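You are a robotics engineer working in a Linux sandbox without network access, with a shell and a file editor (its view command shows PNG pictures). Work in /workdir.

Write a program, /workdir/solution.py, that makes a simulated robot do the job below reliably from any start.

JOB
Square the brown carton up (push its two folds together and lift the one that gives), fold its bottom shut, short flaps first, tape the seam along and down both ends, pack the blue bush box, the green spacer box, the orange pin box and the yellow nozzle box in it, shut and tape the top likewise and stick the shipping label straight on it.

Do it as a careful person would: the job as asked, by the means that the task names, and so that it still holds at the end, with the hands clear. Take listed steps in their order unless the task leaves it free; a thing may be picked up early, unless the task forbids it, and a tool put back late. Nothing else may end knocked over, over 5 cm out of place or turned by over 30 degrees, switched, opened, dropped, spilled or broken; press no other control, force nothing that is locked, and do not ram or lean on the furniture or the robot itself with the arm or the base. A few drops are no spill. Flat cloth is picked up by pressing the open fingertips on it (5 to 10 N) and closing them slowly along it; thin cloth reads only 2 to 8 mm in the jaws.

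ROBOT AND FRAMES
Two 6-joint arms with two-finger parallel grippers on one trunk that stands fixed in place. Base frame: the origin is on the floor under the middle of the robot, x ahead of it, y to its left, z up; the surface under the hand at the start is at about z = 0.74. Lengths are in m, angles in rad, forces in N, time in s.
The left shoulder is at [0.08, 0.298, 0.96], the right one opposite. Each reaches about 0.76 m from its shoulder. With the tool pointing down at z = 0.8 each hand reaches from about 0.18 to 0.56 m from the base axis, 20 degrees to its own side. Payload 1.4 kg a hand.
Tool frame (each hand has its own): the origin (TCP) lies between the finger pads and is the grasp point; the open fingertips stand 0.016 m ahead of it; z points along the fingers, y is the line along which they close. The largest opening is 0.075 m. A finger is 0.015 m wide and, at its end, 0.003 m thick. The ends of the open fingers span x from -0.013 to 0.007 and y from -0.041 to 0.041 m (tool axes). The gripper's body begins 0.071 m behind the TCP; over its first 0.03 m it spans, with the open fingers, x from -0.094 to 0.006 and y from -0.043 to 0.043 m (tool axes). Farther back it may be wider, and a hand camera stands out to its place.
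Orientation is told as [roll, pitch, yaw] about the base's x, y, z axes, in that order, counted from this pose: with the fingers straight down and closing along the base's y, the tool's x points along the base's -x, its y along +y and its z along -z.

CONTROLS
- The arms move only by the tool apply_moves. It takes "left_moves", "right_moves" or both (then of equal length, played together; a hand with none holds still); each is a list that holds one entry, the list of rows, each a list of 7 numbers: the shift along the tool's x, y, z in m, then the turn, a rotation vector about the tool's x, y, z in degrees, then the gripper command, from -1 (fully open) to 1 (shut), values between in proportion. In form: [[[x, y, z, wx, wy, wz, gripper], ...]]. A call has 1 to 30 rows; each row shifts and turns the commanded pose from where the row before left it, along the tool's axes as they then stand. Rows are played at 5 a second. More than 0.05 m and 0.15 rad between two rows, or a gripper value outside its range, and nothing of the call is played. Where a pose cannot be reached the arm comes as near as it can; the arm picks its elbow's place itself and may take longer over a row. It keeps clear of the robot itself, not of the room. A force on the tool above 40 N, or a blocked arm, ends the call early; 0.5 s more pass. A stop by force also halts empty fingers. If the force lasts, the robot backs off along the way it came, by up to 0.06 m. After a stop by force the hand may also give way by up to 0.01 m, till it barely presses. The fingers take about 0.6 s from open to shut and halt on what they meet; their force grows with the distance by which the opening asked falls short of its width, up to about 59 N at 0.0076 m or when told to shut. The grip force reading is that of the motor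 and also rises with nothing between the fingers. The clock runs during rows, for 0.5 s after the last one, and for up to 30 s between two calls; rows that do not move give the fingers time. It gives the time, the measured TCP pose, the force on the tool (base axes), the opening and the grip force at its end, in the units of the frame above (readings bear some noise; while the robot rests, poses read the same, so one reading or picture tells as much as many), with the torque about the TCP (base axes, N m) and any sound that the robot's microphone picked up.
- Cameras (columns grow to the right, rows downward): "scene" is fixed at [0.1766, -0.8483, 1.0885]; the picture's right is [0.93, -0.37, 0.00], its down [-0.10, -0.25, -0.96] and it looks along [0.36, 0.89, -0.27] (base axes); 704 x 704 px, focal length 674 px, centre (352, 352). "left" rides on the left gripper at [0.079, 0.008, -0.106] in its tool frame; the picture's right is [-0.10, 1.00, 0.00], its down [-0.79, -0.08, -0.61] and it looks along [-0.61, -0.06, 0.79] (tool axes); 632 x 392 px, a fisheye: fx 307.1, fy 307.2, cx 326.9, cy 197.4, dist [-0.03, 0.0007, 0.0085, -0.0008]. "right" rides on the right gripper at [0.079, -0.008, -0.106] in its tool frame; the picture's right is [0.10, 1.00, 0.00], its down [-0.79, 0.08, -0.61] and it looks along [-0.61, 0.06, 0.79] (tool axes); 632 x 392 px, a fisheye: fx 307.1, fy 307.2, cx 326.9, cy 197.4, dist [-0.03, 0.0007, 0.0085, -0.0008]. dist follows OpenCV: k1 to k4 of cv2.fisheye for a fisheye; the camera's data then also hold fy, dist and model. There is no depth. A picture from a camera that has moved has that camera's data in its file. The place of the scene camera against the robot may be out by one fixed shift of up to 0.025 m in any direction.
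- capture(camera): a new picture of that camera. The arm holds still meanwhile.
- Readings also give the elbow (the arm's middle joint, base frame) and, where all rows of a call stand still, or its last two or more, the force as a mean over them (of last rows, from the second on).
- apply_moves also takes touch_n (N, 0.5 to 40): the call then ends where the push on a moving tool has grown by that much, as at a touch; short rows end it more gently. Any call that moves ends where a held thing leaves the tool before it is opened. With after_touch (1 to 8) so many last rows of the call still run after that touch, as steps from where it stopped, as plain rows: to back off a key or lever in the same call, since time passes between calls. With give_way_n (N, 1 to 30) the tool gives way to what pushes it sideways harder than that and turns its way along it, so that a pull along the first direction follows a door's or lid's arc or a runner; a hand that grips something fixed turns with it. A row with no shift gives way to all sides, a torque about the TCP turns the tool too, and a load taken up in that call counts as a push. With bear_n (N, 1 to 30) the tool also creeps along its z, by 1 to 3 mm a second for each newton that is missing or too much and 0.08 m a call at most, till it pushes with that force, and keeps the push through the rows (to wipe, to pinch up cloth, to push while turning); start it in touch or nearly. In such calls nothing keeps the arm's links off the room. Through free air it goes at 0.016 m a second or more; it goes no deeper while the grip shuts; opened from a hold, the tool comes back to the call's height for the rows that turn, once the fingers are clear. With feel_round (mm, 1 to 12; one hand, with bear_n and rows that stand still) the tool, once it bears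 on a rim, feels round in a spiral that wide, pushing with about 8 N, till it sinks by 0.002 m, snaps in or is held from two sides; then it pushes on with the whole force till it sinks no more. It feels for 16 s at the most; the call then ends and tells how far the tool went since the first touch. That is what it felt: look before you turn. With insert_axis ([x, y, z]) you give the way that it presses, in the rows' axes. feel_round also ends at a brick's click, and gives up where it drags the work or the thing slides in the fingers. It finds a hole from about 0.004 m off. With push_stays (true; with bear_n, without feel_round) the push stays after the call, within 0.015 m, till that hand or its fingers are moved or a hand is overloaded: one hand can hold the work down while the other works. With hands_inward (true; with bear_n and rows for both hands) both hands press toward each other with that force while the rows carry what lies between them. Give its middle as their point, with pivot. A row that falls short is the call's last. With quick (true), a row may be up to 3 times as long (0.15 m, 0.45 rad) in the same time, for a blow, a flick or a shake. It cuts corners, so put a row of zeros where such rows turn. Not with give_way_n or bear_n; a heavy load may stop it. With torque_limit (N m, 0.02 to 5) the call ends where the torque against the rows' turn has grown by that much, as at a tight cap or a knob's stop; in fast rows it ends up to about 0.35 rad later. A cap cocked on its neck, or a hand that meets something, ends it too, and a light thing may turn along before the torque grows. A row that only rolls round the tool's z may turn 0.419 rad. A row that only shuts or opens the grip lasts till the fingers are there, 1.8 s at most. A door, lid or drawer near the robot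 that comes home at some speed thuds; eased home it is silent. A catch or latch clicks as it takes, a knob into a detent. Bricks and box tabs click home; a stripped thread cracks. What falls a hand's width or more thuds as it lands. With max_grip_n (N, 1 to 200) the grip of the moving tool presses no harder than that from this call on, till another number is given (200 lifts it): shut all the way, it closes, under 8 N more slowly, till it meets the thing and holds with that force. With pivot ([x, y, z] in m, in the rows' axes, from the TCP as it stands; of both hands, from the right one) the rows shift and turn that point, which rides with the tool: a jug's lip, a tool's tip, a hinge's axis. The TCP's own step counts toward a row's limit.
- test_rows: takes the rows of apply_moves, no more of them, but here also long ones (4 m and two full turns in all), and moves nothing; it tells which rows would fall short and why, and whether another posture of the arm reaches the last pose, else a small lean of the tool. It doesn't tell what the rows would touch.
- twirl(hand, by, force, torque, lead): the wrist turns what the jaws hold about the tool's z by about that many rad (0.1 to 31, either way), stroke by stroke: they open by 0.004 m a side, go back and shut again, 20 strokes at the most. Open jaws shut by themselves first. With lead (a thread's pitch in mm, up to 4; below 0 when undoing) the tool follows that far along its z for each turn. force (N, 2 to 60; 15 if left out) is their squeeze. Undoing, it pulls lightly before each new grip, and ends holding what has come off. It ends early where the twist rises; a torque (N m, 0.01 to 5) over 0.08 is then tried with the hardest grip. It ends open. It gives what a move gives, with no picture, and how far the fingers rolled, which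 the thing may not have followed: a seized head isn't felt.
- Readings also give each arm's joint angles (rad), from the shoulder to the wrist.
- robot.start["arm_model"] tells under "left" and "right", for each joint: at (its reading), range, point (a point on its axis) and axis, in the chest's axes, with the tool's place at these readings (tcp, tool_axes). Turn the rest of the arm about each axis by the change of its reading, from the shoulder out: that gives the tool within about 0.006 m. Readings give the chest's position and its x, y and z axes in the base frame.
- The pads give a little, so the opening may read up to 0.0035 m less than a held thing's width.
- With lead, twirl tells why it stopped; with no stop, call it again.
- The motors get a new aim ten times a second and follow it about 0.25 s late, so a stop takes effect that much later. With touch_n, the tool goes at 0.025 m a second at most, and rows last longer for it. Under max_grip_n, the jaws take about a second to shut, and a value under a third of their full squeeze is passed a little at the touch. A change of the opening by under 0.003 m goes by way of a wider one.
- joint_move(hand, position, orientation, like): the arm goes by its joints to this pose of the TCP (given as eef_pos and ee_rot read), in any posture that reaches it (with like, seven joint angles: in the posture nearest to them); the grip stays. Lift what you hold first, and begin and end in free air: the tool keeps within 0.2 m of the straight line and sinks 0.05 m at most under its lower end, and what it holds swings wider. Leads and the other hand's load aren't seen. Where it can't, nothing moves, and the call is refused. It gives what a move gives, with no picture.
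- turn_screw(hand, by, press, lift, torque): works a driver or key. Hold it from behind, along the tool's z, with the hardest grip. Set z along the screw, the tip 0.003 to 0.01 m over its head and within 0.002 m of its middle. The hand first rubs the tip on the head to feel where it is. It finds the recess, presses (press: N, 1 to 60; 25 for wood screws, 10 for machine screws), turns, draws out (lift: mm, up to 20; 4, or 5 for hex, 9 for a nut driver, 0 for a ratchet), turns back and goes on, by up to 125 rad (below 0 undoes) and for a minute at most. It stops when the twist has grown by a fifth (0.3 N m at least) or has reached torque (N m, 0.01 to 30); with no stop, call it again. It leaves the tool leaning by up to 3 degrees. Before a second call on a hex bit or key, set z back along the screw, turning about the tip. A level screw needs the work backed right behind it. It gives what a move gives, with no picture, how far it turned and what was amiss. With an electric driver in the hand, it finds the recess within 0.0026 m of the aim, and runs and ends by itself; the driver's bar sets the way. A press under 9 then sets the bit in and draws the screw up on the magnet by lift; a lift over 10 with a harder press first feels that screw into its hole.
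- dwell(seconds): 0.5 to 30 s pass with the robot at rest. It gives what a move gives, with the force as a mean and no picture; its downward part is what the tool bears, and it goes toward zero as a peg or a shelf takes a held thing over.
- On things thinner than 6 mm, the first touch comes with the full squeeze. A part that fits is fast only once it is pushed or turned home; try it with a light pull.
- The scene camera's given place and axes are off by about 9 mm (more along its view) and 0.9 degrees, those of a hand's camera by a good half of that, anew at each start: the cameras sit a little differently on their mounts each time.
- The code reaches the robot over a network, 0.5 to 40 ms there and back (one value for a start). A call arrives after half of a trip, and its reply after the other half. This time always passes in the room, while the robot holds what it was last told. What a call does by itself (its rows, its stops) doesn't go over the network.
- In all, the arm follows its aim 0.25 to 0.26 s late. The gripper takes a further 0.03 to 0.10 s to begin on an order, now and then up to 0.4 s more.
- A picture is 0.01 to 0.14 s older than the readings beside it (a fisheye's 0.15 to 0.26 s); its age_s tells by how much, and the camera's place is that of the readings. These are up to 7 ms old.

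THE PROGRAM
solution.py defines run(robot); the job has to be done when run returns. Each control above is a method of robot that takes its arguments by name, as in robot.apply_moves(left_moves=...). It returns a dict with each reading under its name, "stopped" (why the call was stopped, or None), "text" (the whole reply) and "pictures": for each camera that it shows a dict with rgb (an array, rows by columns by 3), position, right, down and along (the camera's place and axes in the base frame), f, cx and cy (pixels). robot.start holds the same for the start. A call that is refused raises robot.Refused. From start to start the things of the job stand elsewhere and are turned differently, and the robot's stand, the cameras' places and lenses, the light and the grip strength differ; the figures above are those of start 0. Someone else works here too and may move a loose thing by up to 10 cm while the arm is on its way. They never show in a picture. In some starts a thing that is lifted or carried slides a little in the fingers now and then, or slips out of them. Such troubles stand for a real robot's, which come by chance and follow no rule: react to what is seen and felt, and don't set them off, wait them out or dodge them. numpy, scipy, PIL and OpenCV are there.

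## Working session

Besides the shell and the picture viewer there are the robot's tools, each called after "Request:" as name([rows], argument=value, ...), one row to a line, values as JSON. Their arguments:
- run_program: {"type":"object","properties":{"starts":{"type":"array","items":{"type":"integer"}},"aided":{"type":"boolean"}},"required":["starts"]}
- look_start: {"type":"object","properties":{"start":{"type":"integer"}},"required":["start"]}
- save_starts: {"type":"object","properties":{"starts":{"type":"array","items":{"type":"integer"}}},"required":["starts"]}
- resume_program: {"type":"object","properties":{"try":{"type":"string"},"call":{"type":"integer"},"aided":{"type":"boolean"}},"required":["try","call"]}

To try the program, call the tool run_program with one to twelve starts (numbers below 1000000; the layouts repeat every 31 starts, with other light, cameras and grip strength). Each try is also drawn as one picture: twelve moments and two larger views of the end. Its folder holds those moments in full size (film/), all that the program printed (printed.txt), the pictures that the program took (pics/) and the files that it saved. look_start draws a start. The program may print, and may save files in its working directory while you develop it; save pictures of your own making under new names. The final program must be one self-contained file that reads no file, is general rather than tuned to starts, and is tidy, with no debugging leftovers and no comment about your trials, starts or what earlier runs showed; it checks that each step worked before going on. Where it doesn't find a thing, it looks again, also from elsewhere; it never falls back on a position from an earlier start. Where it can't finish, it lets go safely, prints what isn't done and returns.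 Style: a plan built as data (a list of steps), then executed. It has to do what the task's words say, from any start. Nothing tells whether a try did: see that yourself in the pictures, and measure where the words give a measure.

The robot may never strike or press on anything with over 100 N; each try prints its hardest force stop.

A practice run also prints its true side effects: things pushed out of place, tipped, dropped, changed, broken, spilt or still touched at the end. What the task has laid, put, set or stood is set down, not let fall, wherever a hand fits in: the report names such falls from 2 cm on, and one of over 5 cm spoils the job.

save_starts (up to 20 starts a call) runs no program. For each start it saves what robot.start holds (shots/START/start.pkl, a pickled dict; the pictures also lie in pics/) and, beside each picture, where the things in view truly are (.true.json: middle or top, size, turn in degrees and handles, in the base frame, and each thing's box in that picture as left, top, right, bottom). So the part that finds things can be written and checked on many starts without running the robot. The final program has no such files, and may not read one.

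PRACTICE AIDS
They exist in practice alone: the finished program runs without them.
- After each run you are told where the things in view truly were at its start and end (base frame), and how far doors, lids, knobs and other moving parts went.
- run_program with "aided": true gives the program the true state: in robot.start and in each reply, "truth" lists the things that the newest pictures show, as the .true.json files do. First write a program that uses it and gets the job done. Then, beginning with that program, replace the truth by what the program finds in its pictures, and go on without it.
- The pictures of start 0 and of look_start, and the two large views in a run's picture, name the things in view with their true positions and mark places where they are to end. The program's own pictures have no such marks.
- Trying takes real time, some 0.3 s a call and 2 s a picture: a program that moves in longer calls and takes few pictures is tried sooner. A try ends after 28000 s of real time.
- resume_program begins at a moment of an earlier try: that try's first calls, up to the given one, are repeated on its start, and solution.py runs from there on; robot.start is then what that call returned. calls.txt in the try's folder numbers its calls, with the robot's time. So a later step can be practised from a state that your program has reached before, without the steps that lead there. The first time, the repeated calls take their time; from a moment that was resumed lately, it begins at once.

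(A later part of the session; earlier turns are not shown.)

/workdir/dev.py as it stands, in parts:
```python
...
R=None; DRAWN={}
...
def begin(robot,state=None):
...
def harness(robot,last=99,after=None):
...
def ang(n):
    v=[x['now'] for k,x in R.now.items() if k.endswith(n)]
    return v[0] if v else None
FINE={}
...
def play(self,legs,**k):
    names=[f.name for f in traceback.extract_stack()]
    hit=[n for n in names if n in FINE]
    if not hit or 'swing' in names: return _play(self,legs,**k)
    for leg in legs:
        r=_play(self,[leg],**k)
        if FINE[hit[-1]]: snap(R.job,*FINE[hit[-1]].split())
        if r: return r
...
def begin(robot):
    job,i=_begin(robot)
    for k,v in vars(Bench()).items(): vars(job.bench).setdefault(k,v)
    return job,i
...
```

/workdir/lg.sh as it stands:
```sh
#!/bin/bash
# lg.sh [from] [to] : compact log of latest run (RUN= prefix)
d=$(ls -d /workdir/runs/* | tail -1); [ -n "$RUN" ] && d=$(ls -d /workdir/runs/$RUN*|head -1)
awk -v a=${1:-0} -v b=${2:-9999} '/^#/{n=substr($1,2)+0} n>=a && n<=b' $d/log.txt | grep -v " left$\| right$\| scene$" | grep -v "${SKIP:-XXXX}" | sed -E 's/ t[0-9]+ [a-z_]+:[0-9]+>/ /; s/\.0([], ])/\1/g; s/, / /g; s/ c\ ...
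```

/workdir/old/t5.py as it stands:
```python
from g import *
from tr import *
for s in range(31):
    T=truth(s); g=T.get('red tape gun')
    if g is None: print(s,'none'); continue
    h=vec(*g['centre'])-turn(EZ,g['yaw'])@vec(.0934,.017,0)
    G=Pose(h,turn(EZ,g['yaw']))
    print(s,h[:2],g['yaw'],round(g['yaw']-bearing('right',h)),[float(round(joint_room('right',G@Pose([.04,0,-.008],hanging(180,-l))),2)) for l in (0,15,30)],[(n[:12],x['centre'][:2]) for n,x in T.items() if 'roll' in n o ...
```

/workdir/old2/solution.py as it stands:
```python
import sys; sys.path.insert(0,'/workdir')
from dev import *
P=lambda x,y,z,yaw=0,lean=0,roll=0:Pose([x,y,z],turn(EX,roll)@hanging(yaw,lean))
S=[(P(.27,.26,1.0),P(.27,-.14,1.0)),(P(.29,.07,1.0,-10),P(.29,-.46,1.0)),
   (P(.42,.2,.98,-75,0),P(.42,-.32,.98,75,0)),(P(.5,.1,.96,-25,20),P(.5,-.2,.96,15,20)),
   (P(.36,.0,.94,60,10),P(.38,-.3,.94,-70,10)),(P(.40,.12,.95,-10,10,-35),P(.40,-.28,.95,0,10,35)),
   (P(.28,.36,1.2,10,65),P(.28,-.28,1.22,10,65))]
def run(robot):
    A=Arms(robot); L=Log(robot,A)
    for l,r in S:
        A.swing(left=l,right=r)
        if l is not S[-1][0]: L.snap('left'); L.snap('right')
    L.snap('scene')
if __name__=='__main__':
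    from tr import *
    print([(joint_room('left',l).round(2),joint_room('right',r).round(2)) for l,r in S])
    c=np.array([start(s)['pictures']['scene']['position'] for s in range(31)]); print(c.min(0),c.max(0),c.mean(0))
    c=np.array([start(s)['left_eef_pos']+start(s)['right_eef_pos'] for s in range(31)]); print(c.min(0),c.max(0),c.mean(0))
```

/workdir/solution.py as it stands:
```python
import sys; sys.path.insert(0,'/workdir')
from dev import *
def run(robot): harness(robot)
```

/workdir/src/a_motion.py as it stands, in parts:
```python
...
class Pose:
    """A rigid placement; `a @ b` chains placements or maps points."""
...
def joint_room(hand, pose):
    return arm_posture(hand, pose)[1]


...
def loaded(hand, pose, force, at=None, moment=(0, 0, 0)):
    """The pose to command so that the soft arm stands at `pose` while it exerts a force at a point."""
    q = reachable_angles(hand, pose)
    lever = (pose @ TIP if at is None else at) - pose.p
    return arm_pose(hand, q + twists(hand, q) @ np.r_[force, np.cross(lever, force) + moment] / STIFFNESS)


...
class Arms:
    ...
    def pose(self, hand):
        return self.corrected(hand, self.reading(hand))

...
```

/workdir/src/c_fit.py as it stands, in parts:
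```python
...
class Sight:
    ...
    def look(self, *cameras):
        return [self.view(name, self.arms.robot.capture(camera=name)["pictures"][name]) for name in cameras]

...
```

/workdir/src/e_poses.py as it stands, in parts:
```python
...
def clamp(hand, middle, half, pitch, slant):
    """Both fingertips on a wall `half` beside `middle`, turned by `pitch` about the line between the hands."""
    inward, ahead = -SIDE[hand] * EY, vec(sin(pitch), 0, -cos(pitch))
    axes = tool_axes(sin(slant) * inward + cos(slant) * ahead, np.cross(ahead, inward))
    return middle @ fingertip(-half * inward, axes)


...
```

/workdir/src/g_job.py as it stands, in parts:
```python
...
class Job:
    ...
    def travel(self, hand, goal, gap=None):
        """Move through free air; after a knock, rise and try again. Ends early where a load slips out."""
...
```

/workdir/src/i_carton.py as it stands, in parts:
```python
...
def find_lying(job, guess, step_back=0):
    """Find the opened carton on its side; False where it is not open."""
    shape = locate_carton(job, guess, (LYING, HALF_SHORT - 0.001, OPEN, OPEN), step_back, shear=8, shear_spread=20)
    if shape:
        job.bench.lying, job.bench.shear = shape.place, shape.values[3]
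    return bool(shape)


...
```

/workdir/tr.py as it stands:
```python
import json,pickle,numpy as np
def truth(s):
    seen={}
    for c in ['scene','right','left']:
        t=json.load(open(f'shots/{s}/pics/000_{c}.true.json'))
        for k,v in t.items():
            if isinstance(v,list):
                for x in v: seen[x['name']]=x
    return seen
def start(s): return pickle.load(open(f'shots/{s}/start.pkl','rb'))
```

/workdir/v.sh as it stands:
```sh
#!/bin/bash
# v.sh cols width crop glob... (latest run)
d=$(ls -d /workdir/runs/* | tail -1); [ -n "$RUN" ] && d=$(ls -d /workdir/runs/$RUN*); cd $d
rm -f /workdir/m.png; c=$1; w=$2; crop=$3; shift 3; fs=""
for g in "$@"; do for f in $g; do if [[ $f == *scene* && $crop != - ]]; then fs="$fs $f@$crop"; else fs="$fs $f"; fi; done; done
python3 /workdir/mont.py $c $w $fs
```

```bash
cd /workdir && cat t5.py sim.py; sed -n 1,226p src/c_fit.py
```

```text
from sim import *
def spy(hand, choices, track, obstacles=(), gap=0.0, enough=0.03):
    c=best_of(hand,choices,track,obstacles,gap,enough); tr=track(c)
    print('  ',hand,c,'room',' '.join('%.2f'%joint_room(hand,p) for p in tr),{n:round(1000*x) for n,t in J.bench.named().items() if t and n!='carton' and (x:=min(t.clearance(arm_balls(hand,p,gap)) for p in tr))<.015}, 'q',rd(np.degrees(arm_posture(hand,tr[1])[0][3:])),rd(np.degrees(arm_posture(hand,tr[-2])[0][3:])))
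    return c
dev.best_of=spy
for r,i in (('069_start2',3),('069_start1',3),('071_start3',3),('071_start22',3),('071_start13',3),('071_start4',3),('071_start17',3),('069_start2',7),('071_start22',7),('071_start26',7)):
    J=dry(state(r,i)[0]); print(r,i); dev.find_lying=lambda *a:True; J.travel=lambda *a:None; J.arms.play=lambda *a,**k:None
    dev.locate_carton=lambda *a:None
    try: PLAN[i][1](J)
    except Failed: pass
import dev
from dev import *
VERB=[1]
def dry(job):
    """no robot: play legs perfectly, report reach and clearance"""
    A=job.arms; A.offsets={h:np.zeros(6) for h in HANDS}; A.reading=lambda h:A.sent[h]; A.wd={}
    A.width=lambda h:max(A.gap[h],A.wd.get(h,.0033)); A.force=lambda h:np.zeros(3)
    def play(legs,**k):
        who=[f for f in traceback.extract_stack() if '/src' in f.filename and 'a_motion' not in f.filename and 'g_job' not in f.filename][-1]
        names=list(job.bench.named()); worst={}
        for i,leg in enumerate(legs):
            a=dict(A.sent)
            for s in (.5,1):
                for h in HANDS:
                    A.gap[h]=leg.get(h+'_gap',A.gap[h])
                    if h in leg:
                        w=a[h].toward(leg[h],s); A.sent[h]=arm_pose(h,reachable_angles(h,w)); d=w.apart(A.sent[h])
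                        if d[1]>.05 or d[0]>.005: worst[h[0]+'.reach']=min(worst.get(h[0]+'.reach',(9,)),(-round(np.degrees(d[1])),i,round(1000*np.linalg.norm(w@TIP-A.sent[h]@TIP))))
                B={h:job.balls(h,A.sent[h]) for h in HANDS}; c={'arms':ball_gap(*B.values())}
                for h in HANDS:
                    if h in leg:
                        c.update({h[0]+'.'+n:t.clearance(B[h]) for n,t in job.bench.named().items() if t and (n!='carton' or k.get('speed')==.3)}); c[h[0]+'.body']=body_gap(h,A.sent[h],gripper_balls(0.))
                for n,v in c.items():
                    if v<.008: worst[n]=min(worst.get(n,(99,)),(round(1000*v),i))
        if worst: print('  ',who.name,who.lineno,' '.join('%s%s'%(n,list(v)) for n,v in worst.items()))
    A.play=play
    for k,v in vars(Bench()).items(): vars(job.bench).setdefault(k,v)
    dev.holds_gun=lambda j:True; dev.find_carton=lambda *a,**k:np.zeros(4); dev.find_flat=lambda j:None; job.find=lambda n,h,near:near
    return job


def outline_matches(view, corners, faces, mask, hidden, reach):
    """Pair points on a shape's outline with the mask's edge, looking `reach` pixels to either side.

    Returns each point as a mix of the corners, its outward normal, the pixel found, and how many were sought."""
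    cover = view.paint(corners[list(face)] for face in faces)
    pixels = view.project(corners)
    mixes, ends = [], np.eye(len(corners))
    for a, b in {tuple(sorted(edge)) for face in faces for edge in zip(face, np.roll(face, 1))}:
        count = int(np.clip(np.linalg.norm(pixels[a] - pixels[b]) / 6, 1, 30))
        share = ((np.arange(count) + 0.7) / (count + 0.4))[:, None]
        mixes.append([ends[a] + t * (ends[b] - ends[a]) for t in (share, share + 0.01)])
    mix, further = np.concatenate(mixes, axis=1)
    at = view.project(mix @ corners)
    normal = (view.project(further @ corners) - at)[:, ::-1] * vec(1, -1)
    normal /= np.linalg.norm(normal, axis=1, keepdims=True) + 1e-12
    side = sample(cover, at - 2.5 * normal) - sample(cover, at + 2.5 * normal)
    keep = (np.abs(side) > 0.8) & (sample(hidden, at, 1) == 0)
    mix, at, normal = mix[keep], at[keep], (normal * np.sign(side)[:, None])[keep]
    if not keep.any():
        return mix, normal, at, 0
    steps = np.arange(-reach - 5, reach + 6)
    lines = at[:, None] + steps[None, :, None] * normal[:, None]
    leaving = ndimage.correlate1d(sample(mask, lines), vec(1, 1, 1, 0, -1, -1, -1) / 3, axis=1, mode="nearest")
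    blocked = ndimage.maximum_filter1d(sample(hidden, lines, 1), 7, axis=1) > 0
    slope = np.linalg.norm(np.gradient(sample(view.image, lines), axis=1), axis=2)
    good = (leaving > 0.5) & ~blocked & (np.abs(steps) <= reach)
    nearest = np.argmax(np.where(good, 2 + leaving - 0.7 * np.abs(steps) / reach, 0), axis=1)
    weight = (slope * (np.abs(steps - steps[nearest][:, None]) <= 2)) ** 4 + 1e-20
    found = at + normal * ((weight @ steps) / weight.sum(1))[:, None]
    ok = good.any(1)
    return mix[ok], normal[ok], found[ok], len(ok)


BLOCK_FACES = [(0, 1, 2, 3), (4, 5, 6, 7), (0, 1, 5, 4), (1, 2, 6, 5), (2, 3, 7, 6), (3, 0, 4, 7)]


def rectangle(x0, x1, y0, y1, z=0.0):
    return np.array([(x0, y0, z), (x1, y0, z), (x1, y1, z), (x0, y1, z)], float)


def block(x0, x1, y0, y1, z0, z1):
    return np.vstack([rectangle(x0, x1, y0, y1, z) for z in (z0, z1)])


def placed(x, y, yaw, z=TABLE):
    return Pose((x, y, z), turn(EZ, yaw))


def nudged(pose, change):
    return Pose(pose.p + change[:3], Rotation.from_rotvec(change[3:]).as_matrix() @ pose.R)


class Shape:
    """Something whose corners follow from a few numbers, the first three mostly x, y and yaw.

    `parts` pairs a colour with the faces whose joint outline it fills; `spread` is how far each
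    number may lie off its guess; `carrier` is the hand in whose tool axes the corners are given."""

    def __init__(self, build, parts, values, spread, carrier=None):
        self.build, self.parts, self.carrier = build, parts, carrier
        self.values, self.spread = vec(*values), vec(*spread)
        self.sought = self.agreeing = 0
        self.doubt = self.spread

    @property
    def place(self):
        return placed(*self.values[:3])

    @property
    def agreement(self):
        return self.agreeing / (self.sought + 5)


class Sight:
    """Takes pictures, fits shapes to them and learns the errors of joints and camera mounts."""

    SLOTS = {"left": slice(0, 12), "right": slice(12, 24), "scene": slice(24, 30)}
    ARM_ERRORS = np.r_[[0.06] * 6, [0.005] * 3, [0.006] * 3]
    SCENE_ERRORS = np.r_[[0.02] * 3, [0.016] * 3]
    ARM_PLAY = vec(0.004, 0.003, 0.003, 0.007, 0.008, 0.01)
    SCENE_PLAY = np.r_[[0.001] * 3, [0.001] * 3]

    def __init__(self, arms):
        self.arms = arms
        self.errors = np.zeros(30)
        self.white = {name: white_of(np.asarray(p["rgb"])) for name, p in arms.robot.start["pictures"].items()}

    def look(self, *cameras):
        return [self.view(name, self.arms.robot.capture(camera=name)["pictures"][name]) for name in cameras]

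    def view(self, name, picture):
        view = View(picture, self.white[name])
        view.name, view.play, view.mount = name, np.zeros(6), view.pose
        view.angles = {h: arm_posture(h, self.arms.reading(h))[0] for h in HANDS}
        if name in HANDS:
            view.mount = self.arms.reading(name).inv() @ view.pose
        view.beyond, view.widths = view.hidden, {h: round(self.arms.width(h), 3) for h in HANDS}
        self.hide_arms(view)
        return view

    def hide_arms(self, view):
        self.aim(view)
        view.hidden = view.beyond.copy()
        for h in HANDS:
            view.hide(arm_balls(h, view.tools[h], view.widths[h]))

    def aim(self, view):
        """Put the camera where the errors say; returns how it shifts and turns with each of them."""
        errors = self.errors[self.SLOTS[view.name]]
        angles = {h: view.angles[h] + self.errors[self.SLOTS[h]][:6] + view.play * (h == view.name) for h in HANDS}
        view.tools = {h: arm_pose(h, angles[h]) for h in HANDS}
        if view.name not in HANDS:
            view.pose = nudged(view.mount, errors + view.play)
            return np.eye(6)
        tool, joints = view.tools[view.name], twists(view.name, angles[view.name])
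        view.pose = tool @ nudged(view.mount, errors[6:])
        joints[:, :3] += np.cross(joints[:, 3:], view.pose.p - tool.p)
        return np.vstack([joints, np.kron(np.eye(2), tool.R.T)])

    def error_prior(self):
        """Inverse covariance of the errors; the joints' offsets nearly cancel at the fingertips."""
        prior = np.diag(np.r_[self.ARM_ERRORS, self.ARM_ERRORS, self.SCENE_ERRORS] ** -2)
        for h in HANDS:
            shifts = twists(h, arm_posture(h, Pose((0.34, 0.3 * SIDE[h], 0.87), DOWN))[0])[:, :3] / 0.0025
            first = self.SLOTS[h].start
            prior[first:first + 6, first:first + 6] += shifts @ shifts.T
        return prior

    def fit(self, views, shapes, reaches=(12, 6, 3), learn=False):
        """Move the shapes (and, to learn, the cameras) till their outlines lie on those in the views."""
        ends = 30 + np.cumsum([0] + [len(s.values) for s in shapes] + [6] * len(views))
        slots = {id(item): np.arange(a, b) for item, a, b in zip([*shapes, *views], ends, ends[1:])}
        plays = [self.ARM_PLAY if v.name in HANDS else self.SCENE_PLAY for v in views]
        prior = np.diag(np.concatenate([np.full(30, 1e-6)] + [s.spread for s in shapes] + plays) ** -2)
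        guess = np.concatenate([self.errors] + [s.values for s in shapes] + [np.zeros(6 * len(views))])
        if learn:
            prior[:30, :30], guess[:30] = self.error_prior(), 0
        now = np.concatenate([self.errors] + [s.values for s in shapes] + [v.play for v in views])
        for reach in reaches:
            matches = [(view, shape, *found) for view in views for shape in shapes
                       for found in self.matches(view, shape, reach)]
            for _ in range(3):
                normal, slope = prior.copy(), prior @ (now - guess)
                motions = {id(v): self.aim(v) for v in views}
                built = {id(s): np.array([s.build(s.values + step) for step in
                                          1e-4 * np.eye(len(s.values) + 1, len(s.values), -1)]) for s in shapes}
                for shape in shapes:
                    shape.sought = shape.agreeing = 0
                for view, shape, mix, outward, found, sought in matches:
                    points = mix @ built[id(shape)]
                    points = view.tools[shape.carrier] @ points if shape.carrier else points
                    probed = np.sum((view.project(points[0] + 1e-5 * np.eye(4, 3, -1)[:, None]) - found) * outward, -1)
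                    miss, pull = probed[0], (probed[1:] - probed[0]).T / 1e-5
                    by_error = -np.c_[pull, np.cross(points[0] - view.pose.p, pull)] @ motions[id(view)].T
                    by_error[:, :6] *= shape.carrier != view.name
                    by_value = np.sum((points[1:] - points[0]) * pull, -1).T / 1e-4
                    rows = np.c_[by_error, by_value, by_error[:, :6]]
                    index = np.r_[np.arange(30)[self.SLOTS[view.name]], slots[id(shape)], slots[id(view)]]
                    weight = 0.5 / (max(0.8, reach / 4) ** 2 + miss ** 2)
                    normal[np.ix_(index, index)] += rows.T @ (rows * weight[:, None])
                    slope[index] += rows.T @ (weight * miss)
                    shape.sought += sought
                    shape.agreeing += np.sum(np.abs(miss) < 2)
                now = now - np.linalg.solve(normal, slope)
                self.errors = now[:30]
                for shape in shapes:
                    shape.values = now[slots[id(shape)]]
                for view in views:
                    view.play = now[slots[id(view)]]
        doubt = np.sqrt(np.diag(np.linalg.inv(normal)))
        for shape in shapes:
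            shape.doubt = doubt[slots[id(shape)]]
        for view in views:
            self.aim(view)
        self.arms.offsets = {h: self.errors[self.SLOTS[h]][:6] for h in HANDS}

    def matches(self, view, shape, reach):
        if shape.carrier in HANDS and not len(shape.values) and shape.carrier != view.name:
            return []
        self.aim(view)
        corners = shape.build(shape.values)
        corners = view.tools[shape.carrier] @ corners if shape.carrier else corners
        hidden = view.hidden if len(shape.values) else view.beyond
        return [outline_matches(view, corners, faces, view.solid(colour), hidden, reach)
                for colour, faces in shape.parts]


CELL = 0.003


def level_grid(region, z):
    x0, x1, y0, y1 = region
    x, y = np.meshgrid(np.arange(x0, x1, CELL), np.arange(y0, y1, CELL))
    return np.dstack([x, y, np.full_like(x, z)])


def evidence(views, colour, points):
    """From -1 to 1: how far the views agree that the points show the colour."""
    votes, seen = 0.0, 0.3
    for view in views:
        pixels = view.project(points)
        votes = votes + sample((2.0 * view.mask(colour) - 1) * ~view.hidden, pixels)
        seen = seen + sample(~view.hidden, pixels)
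    return votes / seen


def search(views, layers, region, yaws):
    """The x, y and yaw at which a pattern fits best, and its score from -1 to 1.

    Each layer gives a colour, a height, a weight and a rectangle, less a second one if there is one."""
    half = int(1.42 * max(np.abs(layer[3]).max() for layer in layers) / CELL) + 1
    patch = level_grid((-half * CELL, (half + 0.5) * CELL) * 2, 0)
    maps = [evidence(views, colour, level_grid(region, TABLE + z)) for colour, z, *_ in layers]
    best = (-1.0, None)
    for yaw in yaws:
        x, y, _ = (patch @ turn(EZ, yaw)).transpose(2, 0, 1)
        score = 0
        for seen, (_, _, weight, *areas) in zip(maps, layers):
            kernel = np.logical_xor.reduce([(x > x0) & (x < x1) & (y > y0) & (y < y1) for x0, x1, y0, y1 in areas])
            score = score + weight * cv2.filter2D(seen, -1, kernel / kernel.sum(), borderType=cv2.BORDER_CONSTANT)
        row, column = np.unravel_index(np.argmax(score), score.shape)
        best = max(best, (score.max() / sum(abs(layer[2]) for layer in layers),
                          (region[0] + column * CELL, region[2] + row * CELL, yaw)))
    return best[::-1]
```

```bash
cd /workdir && cat > build.sh <<'E'
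#!/bin/bash
cd /workdir; cat src/*.py > final.py; python3 -m py_compile final.py && cp final.py solution.py; wc solution.py
E
chmod +x build.sh; cat src/h_*.py src/l_*.py; ls runs/071_start13 | head -20; ls runs/071_start13/film; RUN=071_start13 ./lg.sh 66 90
```

```text
BOX_GRIP = 25


def box_balls(size):
    """Balls that fill a box, about the middle of its underside."""
    radius = min(size[1:]) / 2
    x, y = size[0] / 2 - 0.7 * radius, size[1] / 2 - 0.7 * radius
    return np.array([(a * x, b * y, radius, radius) for a in (-1, 0, 1) for b in (-1, 1)])


def holds_box(job, hand, name):
    return abs(job.arms.width(hand) - job.bench.sizes[name][1] + 0.001) < 0.006


def spot_tumbled(job, name, views, near):
    """The shape of a box that may lie on any of its sides, or None."""
    bench, (a, b, c) = job.bench, BOXES[name]
    found = []
    for form in (((a, b, c), True), ((a, b, c), False), ((a, c, b), False), ((b, c, a), False)):
        bench.sizes[name], bench.label_up[name] = form
        shape = job.spot(name, views, near, 0.25)
        found.append((shape.agreement + 0.05 * form[1] if shape else 0, form, shape))
    agreement, (bench.sizes[name], bench.label_up[name]), shape = max(found, key=lambda entry: entry[0])
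    return shape if agreement > 0.5 else None


def find_fallen(job, hand, name, last_held):
    """Look for a box that has slipped out of the fingers."""
    near, views = placed(*last_held[:2], 0), []
    for count, distance in enumerate((0.28, 0.28, 0.36, 0.42)):
        job.go_and_see(hand, near.p, distance, elsewhere=count > 0)
        views += job.sight.look(hand)
        shape = count and spot_tumbled(job, name, views, near)
        if shape:
            job.bench.boxes[name] = shape.place
            return
    raise Failed(f"the {name} box has slipped out and is not to be seen")


def take_box(job, hand, name, grasp):
    """Grip and lift the box; False where it has been moved meanwhile or does not stay in the fingers."""
    arms, bench = job.arms, job.bench
    pose, gap, hold = grasp
    planned = bench.boxes[name]
    job.travel(hand, backed_off(pose, 0.07), gap)
    seen = job.find(name, hand, planned)
    bench.boxes[name] = seen = placed(*seen.p[:2], planned.yaw + wrap(seen.yaw - planned.yaw, 180), seen.p[2])
    shift, angle = planned.apart(seen)
    if shift > 0.012 or angle > 0.14 or arms.aim(hand).apart(pose)[0] > 0.08:
        return False
    pose = seen @ planned.inv() @ pose
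    if not arms.go(hand, backed_off(pose, 0.04), pose, speed=0.1):
        arms.play([{hand + "_gap": 0.0}], max_grip_n=BOX_GRIP)
    if holds_box(job, hand, name):
        arms.go(hand, pose.moved(0.012 * EZ), backed_off(pose, 0.03).moved(0.012 * EZ), speed=0.1)
    if not holds_box(job, hand, name):
        arms.play([{hand + "_gap": gap, "rows": 3}, {hand: backed_off(pose, 0.07)}])
        return False
    job.loads[hand] = carried(hold.inv(), box_balls(bench.sizes[name]))
    del bench.boxes[name]
    return True


def set_box(job, hand, name, way):
    """Carry the held box through the given poses to its place and let go; False where it slips out."""
    arms, bench = job.arms, job.bench
    moves = (partial(job.travel, hand, way[0]),
             partial(arms.go, hand, *way[1:-1], way[-1].moved(0.016 * EZ), speed=0.1),
             partial(arms.go, hand, way[-1].moved(-0.004 * EZ), touch_n=10))
    for move in moves:
        if holds_box(job, hand, name):
            move()
    arrived = holds_box(job, hand, name)
    job.loads[hand] = None
    arms.play([{hand + "_gap": bench.sizes[name][1] + 0.014, "rows": 3}] + [{hand: pose} for pose in way[-2::-1]] * arrived,
              speed=0.12, max_grip_n=200)
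    return arrived


def shift_a_box(job, names):
    """Move one of the named boxes to a better place; False where there is no way to."""
    bench = job.bench
    routes = ((hand, name, bench.route_for(name, hand)) for hand, name in product(HANDS, names))
    hand, name, route = next((found for found in routes if found[2]), (None, None, None))
    if not route:
        return False
    grasp, place = route
    job.travel(HANDS[hand == "left"], resting(HANDS[hand == "left"]))
    if take_box(job, hand, name, grasp):
        if set_box(job, hand, name, [backed_off(place @ grasp[2], d) for d in (0.055, 0)]):
            bench.boxes[name] = place
        else:
            find_fallen(job, hand, name, job.arms.pose(hand).p)
    return True


def make_room(job):
    """Set aside the boxes that lie where the carton needs room, or where they could not be taken later."""
    bench = job.bench
    for _ in range(16):
        if not shift_a_box(job, [name for name, place in bench.boxes.items()
                                 if bench.in_the_way(name, place) or not bench.handy(name, place)]):
            break
    if any(bench.in_the_way(name, place, -0.01) for name, place in bench.boxes.items()):
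        raise Failed("there is no way to clear the boxes away from the carton")


FLOOR = TABLE + 0.008
# Side and box underneath: two stacks in the far half leave room to crease the near flap inward.
STACKS = {"blue": (-1, None), "green": (1, None), "orange": (-1, "blue"), "yellow": (1, "green")}


def way_into_carton(bench, name, hold):
    """The hand's way down to the box's place in the carton, leaning over as far as its reach demands."""
    side, below = STACKS[name]
    carton, tip = bench.standing, hold @ TIP
    place = placed(*(carton @ vec(0.066, 0.035 * side, 0))[:2], carton.yaw, FLOOR + (bench.sizes[below][2] if below else 0))
    way = []
    for lift in np.linspace(carton.p[2] + FLAP + 0.04 - place.p[2], 0, 6):
        poses = [place @ fingertip(tip + lift * EZ, turn(EX, 5 * side) @ turn(EY, -more) @ hold.R) for more in range(0, 40, 2)]
        way.append(max(poses, key=lambda pose: min(joint_room("left", pose), 0.1)))
    return way


def is_inside(job, name):
    """Look down into the carton: whether the box's colour shows within its opening."""
    carton = job.bench.standing
    job.travel("left", watching("left", vec(0.42, 0.22, TABLE), vec(0.34, 0.24, 0.99))[0])
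    job.travel("right", watching("right", carton @ vec(0.03, 0, -0.06), carton @ vec(0.04, -0.01, 0.15))[0], OPENING)
    view, = job.sight.look("right")
    opening = view.paint([carton @ rectangle(*box_area((LONG, SHORT)))])
    return np.sum(opening & view.mask(name) & ~view.hidden) > 150


def pack(job, name):
    bench = job.bench
    for _ in range(8):
        job.travel("right", watching("right", bench.standing.p, bench.standing @ vec(0, -0.2, 0.18))[0], OPENING)
        grasp = next(bench.grasps("left", name, bench.boxes[name], PACKING_WAYS, bench.obstacles(name)), None)
        if not grasp:
            if not shift_a_box(job, [name]) and not shift_a_box(job, list(bench.boxes)):
                break
        elif take_box(job, "left", name, grasp):
            job.travel("left", way_into_carton(bench, name, grasp[2])[0])
            if holds_box(job, "left", name):
                find_carton(job, free=("right",))
            set_box(job, "left", name, way_into_carton(bench, name, grasp[2]))
            last_held = job.arms.pose("left").p
            if is_inside(job, name):
                return
            find_fallen(job, "left", name, last_held)
    raise Failed(f"the {name} box cannot be packed")
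calls.txt
film
film.png
log.txt
o002_left.png
o003_right.png
o005_left.png
o006_right.png
o008_left.png
o009_right.png
o011_left.png
o012_right.png
o014_left.png
o015_right.png
o017_left.png
o018_right.png
o020_scene.png
o024_left.png
o034_left.png
o045_left.png
00_0s.png
01_22s.png
02_38s.png
03_61s.png
04_85s.png
05_97s.png
06_102s.png
07_121s.png
08_140s.png
09_156s.png
10_174s.png
11_182s.png
   fit card [373 -257] [-14 5 1 -1 -1 0 -1 -1 -2 -0] a0.89 n543
#67 t132 :3 c[371 -251 742] t0 rw=85
== 3 stand it bottom up
#68 :78 |l [368 -67 878] F[0 2 3] w49.7 c[371 -251 742] t0 
#69 :78 |l [389 -93 856] F[-2 1 2] w49.7 c[371 -251 742] t0 
#70 :78 |r [323 -420 859] F[0 2 2] w50 c[371 -251 742] t0 rw=85
   fit card [375 -260] [-14 5 0 -1 -0 0 -0 0 -2 1] a0.91 n353
#74 :181 |l [448 -53 925] F[0 22 13] w49 |r [398 -319 925] F[-7 -13 12] w49.7 rw=106
#75 :181 |l [453 -30 891] F[0 0 0] w49.7 |r [393 -354 891] F[-2 2 1] w50 rw=123
#76 :78 |l [403 43 991] F[-2 0 -2] w49.7 rw=123
#77 :78 |l [418 45 992] F[0 0 0] w49.7 rw=123
#78 :78 |r [257 -237 1058] F[2 0 2] w50 rw=85
#79 :78 |r [245 -233 1058] F[1 0 1] w50 rw=85
#83 :78 |l [262 4 989] F[2 -1 1] w49.7 c[392 -291 742] t0 rw=85
#84 :78 |r [246 -233 1058] F[-1 0 0] w50 c[392 -291 742] t0 rw=85
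   fit card [355 -239] [-106 -4 0 1 3 5 -1 3 -0 -0] a0.31 n522
   fit card [353 -252] [-106 -9 -1 0 7 1 -0 0 -1 -0] a0.33 n511
```

```bash
cd /workdir && python3 t5.py 2>&1 | cut -c1-200; cat mont.py
```

```text
069_start2 3
   left (60, 68) room 0.16 0.09 0.17 0.23 0.21 0.25 0.32 0.34 0.07 0.12 -0.05 {'label': 9} q [-83 34 102] [81 22 89]
   right (70, 60) room 0.18 0.26 0.26 0.33 0.39 0.44 0.48 0.50 0.47 0.51 0.40 {} q [-58 17 73] [57 31 84]
069_start1 3
   left (70, 60) room 0.40 0.33 0.39 0.44 0.42 0.40 0.39 0.39 0.29 0.36 0.21 {} q [-69 32 92] [68 29 96]
   right (60, 60) room 0.28 0.30 0.28 0.40 0.44 0.47 0.50 0.40 0.20 0.27 0.16 {} q [-65 23 80] [72 34 80]
071_start3 3
   left (70, 68) room 0.42 0.39 0.39 0.33 0.29 0.28 0.28 0.31 0.32 0.33 0.16 {} q [-65 30 96] [67 21 98]
   right (70, 60) room 0.16 0.23 0.23 0.30 0.38 0.44 0.49 0.46 0.28 0.35 0.22 {} q [-55 15 68] [68 33 77]
071_start22 3
   left (90, 60) room 0.01 0.05 0.10 0.38 0.30 0.27 0.29 0.35 0.31 0.35 0.23 {} q [-85 52 90] [61 30 93]
   right (70, 52) room 0.21 0.26 0.26 0.38 0.48 0.56 0.60 0.39 0.21 0.28 0.18 {} q [-32 17 61] [72 39 86]
071_start13 3
   left (80, 45) room 0.13 0.18 0.23 0.28 0.19 0.13 0.10 0.10 0.13 0.13 0.22 {} q [-78 74 95] [57 44 111]
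   right (70, 45) room 0.21 0.22 0.22 0.39 0.54 0.65 0.44 0.26 0.09 0.17 0.09 {} q [-6 14 29] [79 52 72]
071_start4 3
   left (70, 45) room 0.02 0.08 0.17 0.16 0.10 0.08 0.12 0.18 0.13 0.21 0.14 {} q [-83 82 102] [76 43 102]
   right (70, 52) room 0.18 0.20 0.20 0.34 0.46 0.56 0.52 0.36 0.24 0.31 0.21 {} q [-11 13 39] [70 42 76]
071_start17 3
   left (80, 45) room 0.14 0.19 0.24 0.28 0.19 0.13 0.09 0.10 0.13 0.13 0.22 {} q [-77 74 95] [57 44 111]
   right (70, 45) room 0.21 0.22 0.22 0.39 0.54 0.64 0.44 0.25 0.09 0.16 0.08 {} q [-7 15 30] [79 52 72]
069_start2 7
   left (90, 60) room 0.28 0.27 0.30 0.39 0.42 0.44 0.46 0.48 0.47 0.49 0.35 {} q [-73 23 90] [59 30 87]
   right (50, 68) room 0.15 0.07 0.14 0.16 0.12 0.11 0.12 0.17 0.24 0.24 0.35 {} q [-84 32 105] [44 19 104]
   left (80, 52) room 0.30 0.27 0.31 0.50 0.51 0.52 0.53 0.54 0.29 0.33 0.20 {} q [-73 38 90] [69 38 87]
   right (50, 52) room 0.07 0.08 0.08 0.21 0.20 0.18 0.19 0.21 0.25 0.25 0.42 {'gun': 11} q [-71 49 102] [44 33 103]
071_start22 7
   left (100, 52) room -0.01 0.00 0.03 0.42 0.44 0.47 0.52 0.44 -0.08 -0.05 -0.24 {'bin': -38} q [-88 26 95] [86 37 73]
   right (60, 45) room 0.24 0.19 0.19 0.08 -0.01 -0.08 -0.11 -0.11 -0.08 -0.08 0.05 {} q [-69 76 107] [47 38 123]
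   left (90, 45) room 0.16 0.13 0.17 0.55 0.58 0.62 0.67 0.50 -0.11 -0.09 -0.26 {'bin': -33} q [-80 33 90] [90 46 75]
   right (50, 45) room 0.15 0.09 0.09 -0.02 -0.10 -0.16 -0.19 -0.18 -0.14 -0.14 0.01 {} q [-59 75 113] [41 34 126]
071_start26 7
   left (100, 45) room -0.09 -0.09 -0.06 0.42 0.56 0.62 0.66 0.66 0.03 0.07 -0.09 {'bin': -32} q [-93 39 92] [75 44 77]
   right (50, 45) room 0.24 0.18 0.18 0.08 0.01 -0.04 -0.07 -0.07 -0.04 -0.04 0.09 {} q [-51 66 108] [61 34 120]
   left (90, 45) room 0.16 0.13 0.17 0.55 0.58 0.62 0.67 0.50 -0.11 -0.09 -0.26 {'bin': -33} q [-80 33 90] [90 46 75]
   right (50, 45) room 0.15 0.09 0.09 -0.02 -0.10 -0.16 -0.19 -0.18 -0.14 -0.14 0.01 {} q [-59 75 113] [41 34 126]
import sys,cv2,numpy as np,glob
# usage: mont.py cols width files...
import os; os.system("rm -f /workdir/m.png")
cols=int(sys.argv[1]); w=int(sys.argv[2]); fs=sys.argv[3:]
ims=[]
for f in fs:
    crop=None
    if '@' in f: f,c=f.split('@'); crop=list(map(int,c.split(',')))
    im=cv2.imread(f)
    if crop: im=im[crop[1]:crop[3],crop[0]:crop[2]]
    im=cv2.resize(im,(w,int(im.shape[0]*w/im.shape[1])),interpolation=cv2.INTER_AREA if w<im.shape[1] else cv2.INTER_CUBIC)
    im=(255*(im/255.)**0.75).astype(np.uint8)
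    cv2.putText(im,f.split('/')[-1][:-4],(3,14),0,0.5,(0,255,255),1); ims.append(im)
rows=[]
for i in range(0,len(ims),cols):
    r=ims[i:i+cols]; h=max(x.shape[0] for x in r)
    r=[np.pad(x,((0,h-x.shape[0]),(0,0),(0,0))) for x in r]+[np.zeros((h,w,3),np.uint8)]*(cols-len(r))
    rows.append(np.hstack(r))
cv2.imwrite('/workdir/m.png',np.vstack(rows))
```

```bash
cd /workdir && python3 mont.py 3 500 runs/071_start13/o073_scene.png@100,150,704,600 runs/071_start13/film/08_140s.png runs/071_start13/o082_scene.png@100,150,704,600 runs/071_start13/o071_left.png runs/071_start13/o072_right.png runs/071_start22/film/11*.png
```

```text
(no output)
```

View /workdir/m.png

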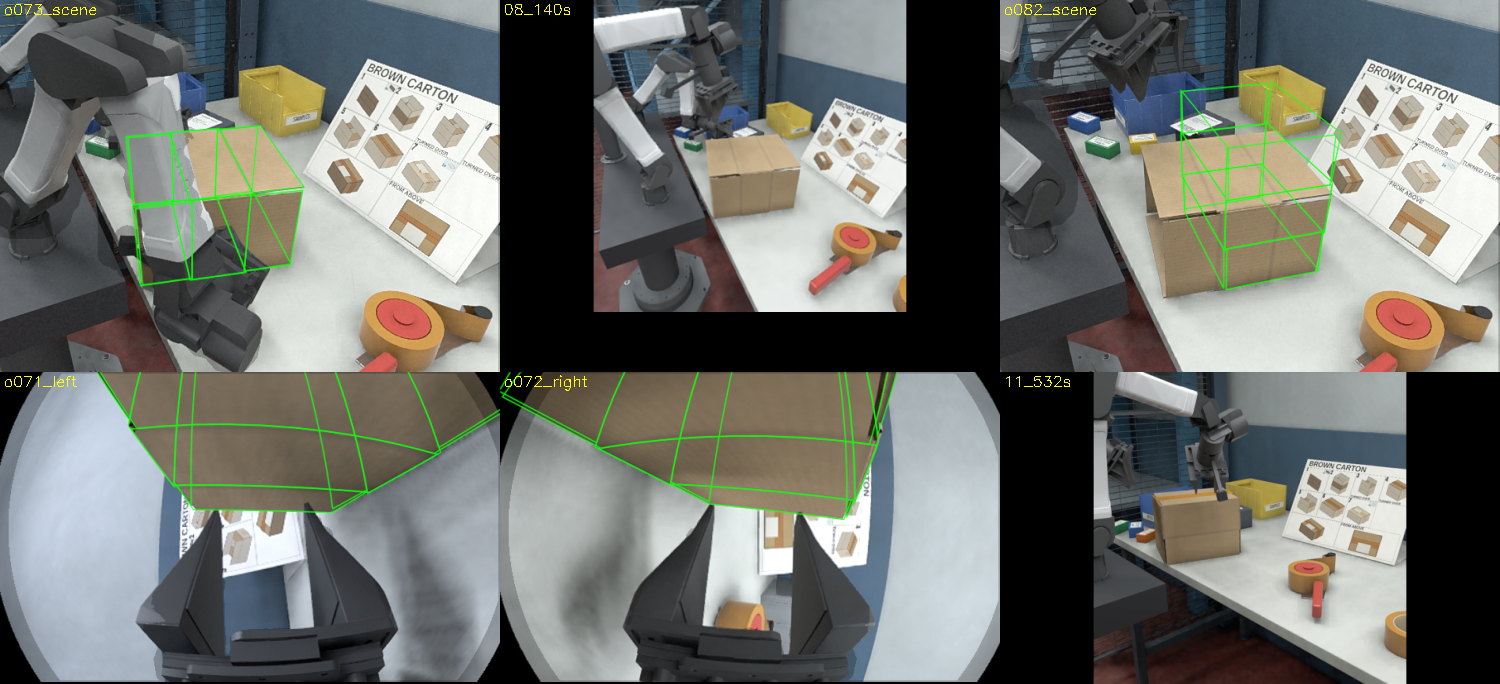

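```bash
cd /workdir && cat > solution.py <<'E'
import sys; sys.path.insert(0,'/workdir')
from dev import *
import dev
FINE['tip_over']='scene left right'
def run(robot): harness(robot,last=3)
E
```

```text
(no output)
```

Request:
resume_program(try="071_start13", call=67, aided=true)

```text
start 13: the program ran to its end; ended at 190 s after 66 calls; force stops 0; side effects: none; picture: runs/072_start13/film.png
truly, at the start (base frame, m): brown carton middle [0.36, -0.191, 0.742], turned -68.0 degrees; blue bush box middle [0.354, 0.023, 0.759], turned 170.0 degrees; brown carton inside top [0.319, -0.208, 0.828], turned -68.0 degrees; green spacer box middle [0.275, 0.168, 0.757], turned -145.0 degrees; orange pin box middle [0.631, -0.095, 0.755], turned 76.0 degrees; yellow nozzle box middle [0.376, 0.14, 0.758], turned 77.0 degrees; shipping label middle [0.504, 0.081, 0.815], turned -73.0 degrees; brown carton front bottom flap middle [0.273, -0.227, 0.742], turned to 0.0 degrees (shut 90.0, open 0.0); brown carton left bottom flap middle [0.264, -0.193, 0.749], turned to 0.0 degrees (shut 90.0, open 0.0); brown carton left wall middle [0.347, -0.159, 0.749], turned to 2.0 degrees (shut 90.0, open 0.0); brown carton back bottom flap middle [0.338, -0.384, 0.752], turned to 0.0 degrees (shut 90.0, open 0.0); brown carton back wall middle [0.425, -0.348, 0.752], turned to 178.0 degrees (shut 90.0, open 0.0); brown carton right bottom flap middle [0.355, -0.415, 0.745], turned to -0.0 degrees (shut 90.0, open 0.0); brown carton right wall middle [0.438, -0.381, 0.745], turned to 2.0 degrees (shut 90.0, open 0.0); brown carton front top flap middle [0.447, -0.156, 0.742], turned to 0.0 degrees (shut 90.0, open 0.0); brown carton left top flap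 middle [0.43, -0.125, 0.749], turned to 0.0 degrees (shut 90.0, open 0.0)
truly, at the end (base frame, m): brown carton middle [0.391, -0.296, 0.742], turned -102.0 degrees; blue bush box middle [0.264, 0.335, 0.759], turned -150.0 degrees; green spacer box middle [0.275, 0.168, 0.757], turned -145.0 degrees; orange pin box middle [0.402, 0.062, 0.755], turned 88.0 degrees; yellow nozzle box middle [0.376, 0.14, 0.758], turned 77.0 degrees; shipping label middle [0.504, 0.081, 0.815], turned -73.0 degrees; brown carton back bottom flap middle [0.297, -0.288, 0.915], turned to 0.0 degrees (shut 90.0, open 0.0); brown carton back wall middle [0.389, -0.307, 0.915], turned to 93.9 degrees (shut 90.0, open 0.0); brown carton left bottom flap middle [0.327, -0.163, 0.829], turned to -0.6 degrees (shut 90.0, open 0.0); brown carton right bottom flap middle [0.277, -0.402, 0.828], turned to 0.8 degrees (shut 90.0, open 0.0); brown carton left wall middle [0.415, -0.182, 0.829], turned to 86.1 degrees (shut 90.0, open 0.0); brown carton back top flap middle [0.481, -0.326, 0.915], turned to 0.0 degrees (shut 90.0, open 0.0); brown carton right wall middle [0.365, -0.421, 0.828], turned to 86.1 degrees (shut 90.0, open 0.0); brown carton front bottom flap middle [0.299, -0.277, 0.742], turned to 0.9 degrees (shut 90.0, open 0.0); brown carton left top flap middle [0.503, -0.2, 0.829], turned to 0.3 degrees (shut 90.0, open 0.0); label feeder middle [0.529, 0.088, 0.777], turned -73.0 degrees
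truly, parts that move: brown carton front bottom flap turns from 90 (shut) to 0 (open) degrees: 0 at the start, 0 to 1 on the way, 0.9 at the end; brown carton left bottom flap turns from 90 (shut) to 0 (open) degrees: 0 at the start, -0.6 to 0 on the way, -0.6 at the end; brown carton left wall turns from 90 (shut) to 0 (open) degrees: 2 at the start, 2 to 132.8 on the way, 86.1 at the end; brown carton back bottom flap turns from 90 (shut) to 0 (open) degrees: 0 at the start, 0 to 0 on the way, 0 at the end; brown carton back wall turns from 90 (shut) to 0 (open) degrees: 178 at the start, 47.2 to 178 on the way, 93.9 at the end; brown carton right bottom flap turns from 90 (shut) to 0 (open) degrees: -0 at the start, -0 to 0.9 on the way, 0.8 at the end; brown carton right wall turns from 90 (shut) to 0 (open) degrees: 2 at the start, 2 to 132.8 on the way, 86.1 at the end; brown carton front top flap turns from 90 (shut) to 0 (open) degrees: 0 at the start, 0 to 4.4 on the way, 1.2 at the end
from 071_start13/state_03_67_132.4.pk 0.0008
FAILED 3 #133 the carton does not stand as it should
```

```bash
cd /workdir && ./lg.sh 70 122 | cut -c1-150; ./v.sh 4 400 100,130,500,480 o0{77,81,85,89,93,97}_scene.png o1{01,05,09,13,17,21}_scene.png
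```

```text
#70 :78 |r [323 -421 858] F[0 -1 2] w50 c[371 -251 742] t0 in[327 -240 828] y-104 rw=85
   fit card [374 -260] [-14 5 0 -1 0 0 -0 0 -2 1] a0.91 n353
#74 :181 |l [389 -120 856] F[0 6 0] w49.7 |r [332 -393 857] F[-1 -5 -2] w50 rw=89
#78 :181 |l [390 -121 856] F[0 11 1] w49.7 |r [331 -391 857] F[-1 -9 -1] w50 c[377 -256 742] t0 rw=90
#82 :181 |l [391 -121 875] F[4 8 -2] w49.7 |r [331 -390 879] F[-1 -10 -1] w50 rw=90
#86 :181 |l [395 -112 903] F[1 8 -2] w49.7 |r [342 -380 907] F[-2 -8 -2] w50 c[384 -244 742] t0 rw=89
#90 :181 |l [401 -100 929] F[1 8 -2] w49.7 |r [351 -369 934] F[-1 -8 -2] w50 c[386 -237 742] t0 rw=91
#94 :181 |l [410 -90 938] F[0 9 -1] w49.7 |r [363 -359 942] F[-4 -5 0] w50 c[378 -233 749] t3 rw=94
#98 :181 |l [421 -78 940] F[-2 8 -1] w49.7 |r [374 -347 941] F[-2 -6 0] w50 c[376 -222 756] t6 rw=96
#102 :181 |l [434 -68 931] F[-3 10 -2] w49.7 |r [388 -337 931] F[-1 -11 0] w50 c[381 -221 753] t7 rw=99
#106 :181 |l [446 -57 914] F[-4 11 0] w49.7 |r [399 -322 916] F[-5 -6 2] w50 rw=117
#110 :181 |l [447 -57 891] F[4 7 1] w49.7 |r [399 -322 893] F[-3 -8 2] w50 c[390 -295 742] t0 in[347 -285 828] y-103 rw=132
#114 :181 |l [447 -56 889] F[8 2 -2] w49.7 |r [398 -323 891] F[1 -4 1] w50 c[389 -298 742] t0 in[345 -288 828] y-103 rw=133
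#118 :181 |l [454 -28 892] F[1 -1 0] w49.7 |r [392 -354 891] F[-2 2 2] w50 c[389 -298 742] t0 in[345 -288 828] y-103 rw=125
#122 :78 |l [402 43 992] F[6 -1 0] w49.7 c[389 -298 742] t0 rw=125[ WARN:0@0.015] global loadsave.cpp:275 findDecoder imread_('o077_scene.png'): can't open/read file: check file path/integrity
Traceback (most recent call last):
  File "/workdir/mont.py", line 10, in <module>
    if crop: im=im[crop[1]:crop[3],crop[0]:crop[2]]
                ~~^^^^^^^^^^^^^^^^^^^^^^^^^^^^^^^^^
TypeError: 'NoneType' object is not subscriptable
```

View /workdir/m.png

```text
The path /workdir/m.png does not exist. Please provide a valid path.
```

```bash
cd /workdir && ./v.sh 4 400 100,130,500,480 o0{79,87,95}_scene.png o103_scene.png o0{80,88,96}_left.png o104_left.png o0{81,89,97}_right.png o105_right.png
```

```text
(no output)
```

View /workdir/m.png

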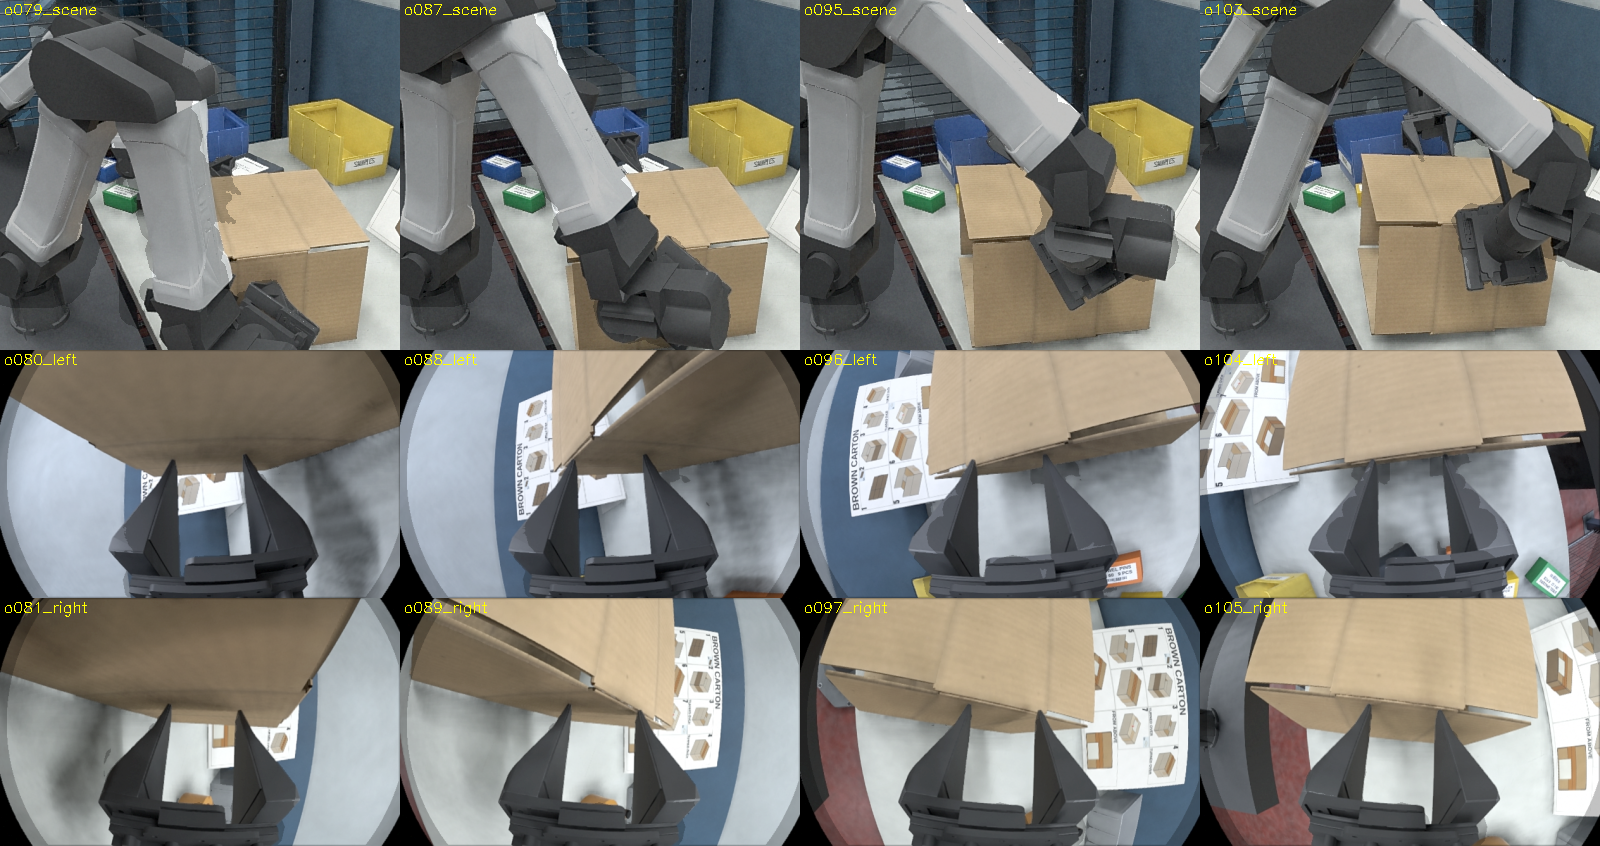

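```bash
cd /workdir && cat > solution.py <<'E'
import sys; sys.path.insert(0,'/workdir')
from dev import *
import dev
def run(robot):
    job,i=begin(robot); A=job.arms; B=job.bench; R=dev.R
    mid=lambda up=0: B.lying@Pose((0,0,HALF_SHORT+.02+up))
    for h in HANDS: job.travel(h,clamp(h,mid(),HALF_LONG+.03,40,45),.05)
    for slant,gap in ((35,.05),(45,.05),(50,.05),(55,.05),(60,.05),(68,.05),(45,0),(60,0)):
        o=''
        for F in (2,4,6,10):
            c=lambda h,up,half=HALF_LONG-.002: clamp(h,mid(up),half,40,slant)
            L=lambda up:{h:loaded(h,c(h,up),-F*SIDE[h]*B.lying.R[:,1]) for h in HANDS}
            A.play([{**{h:c(h,0,HALF_LONG+.015) for h in HANDS},'left_gap':gap,'right_gap':gap},{**L(0),'rows':3},L(.035)],speed=.1)
            job.sight.look('scene')
            o+=' F%d z%d rw%d sp%d'%(F,1000*(R.now['brown carton back wall']['centre'][2]-.915),ang('right wall') or 0,1000*np.linalg.norm(A.pose('left')@TIP-A.pose('right')@TIP))
            A.play([L(.01),{h:c(h,.005,HALF_LONG+.015) for h in HANDS}],speed=.1)
        print(slant,gap,o,'room',['%.2f'%joint_room(h,c(h,0)) for h in HANDS]); find_lying(job,B.lying)
E
```

```text
(no output)
```

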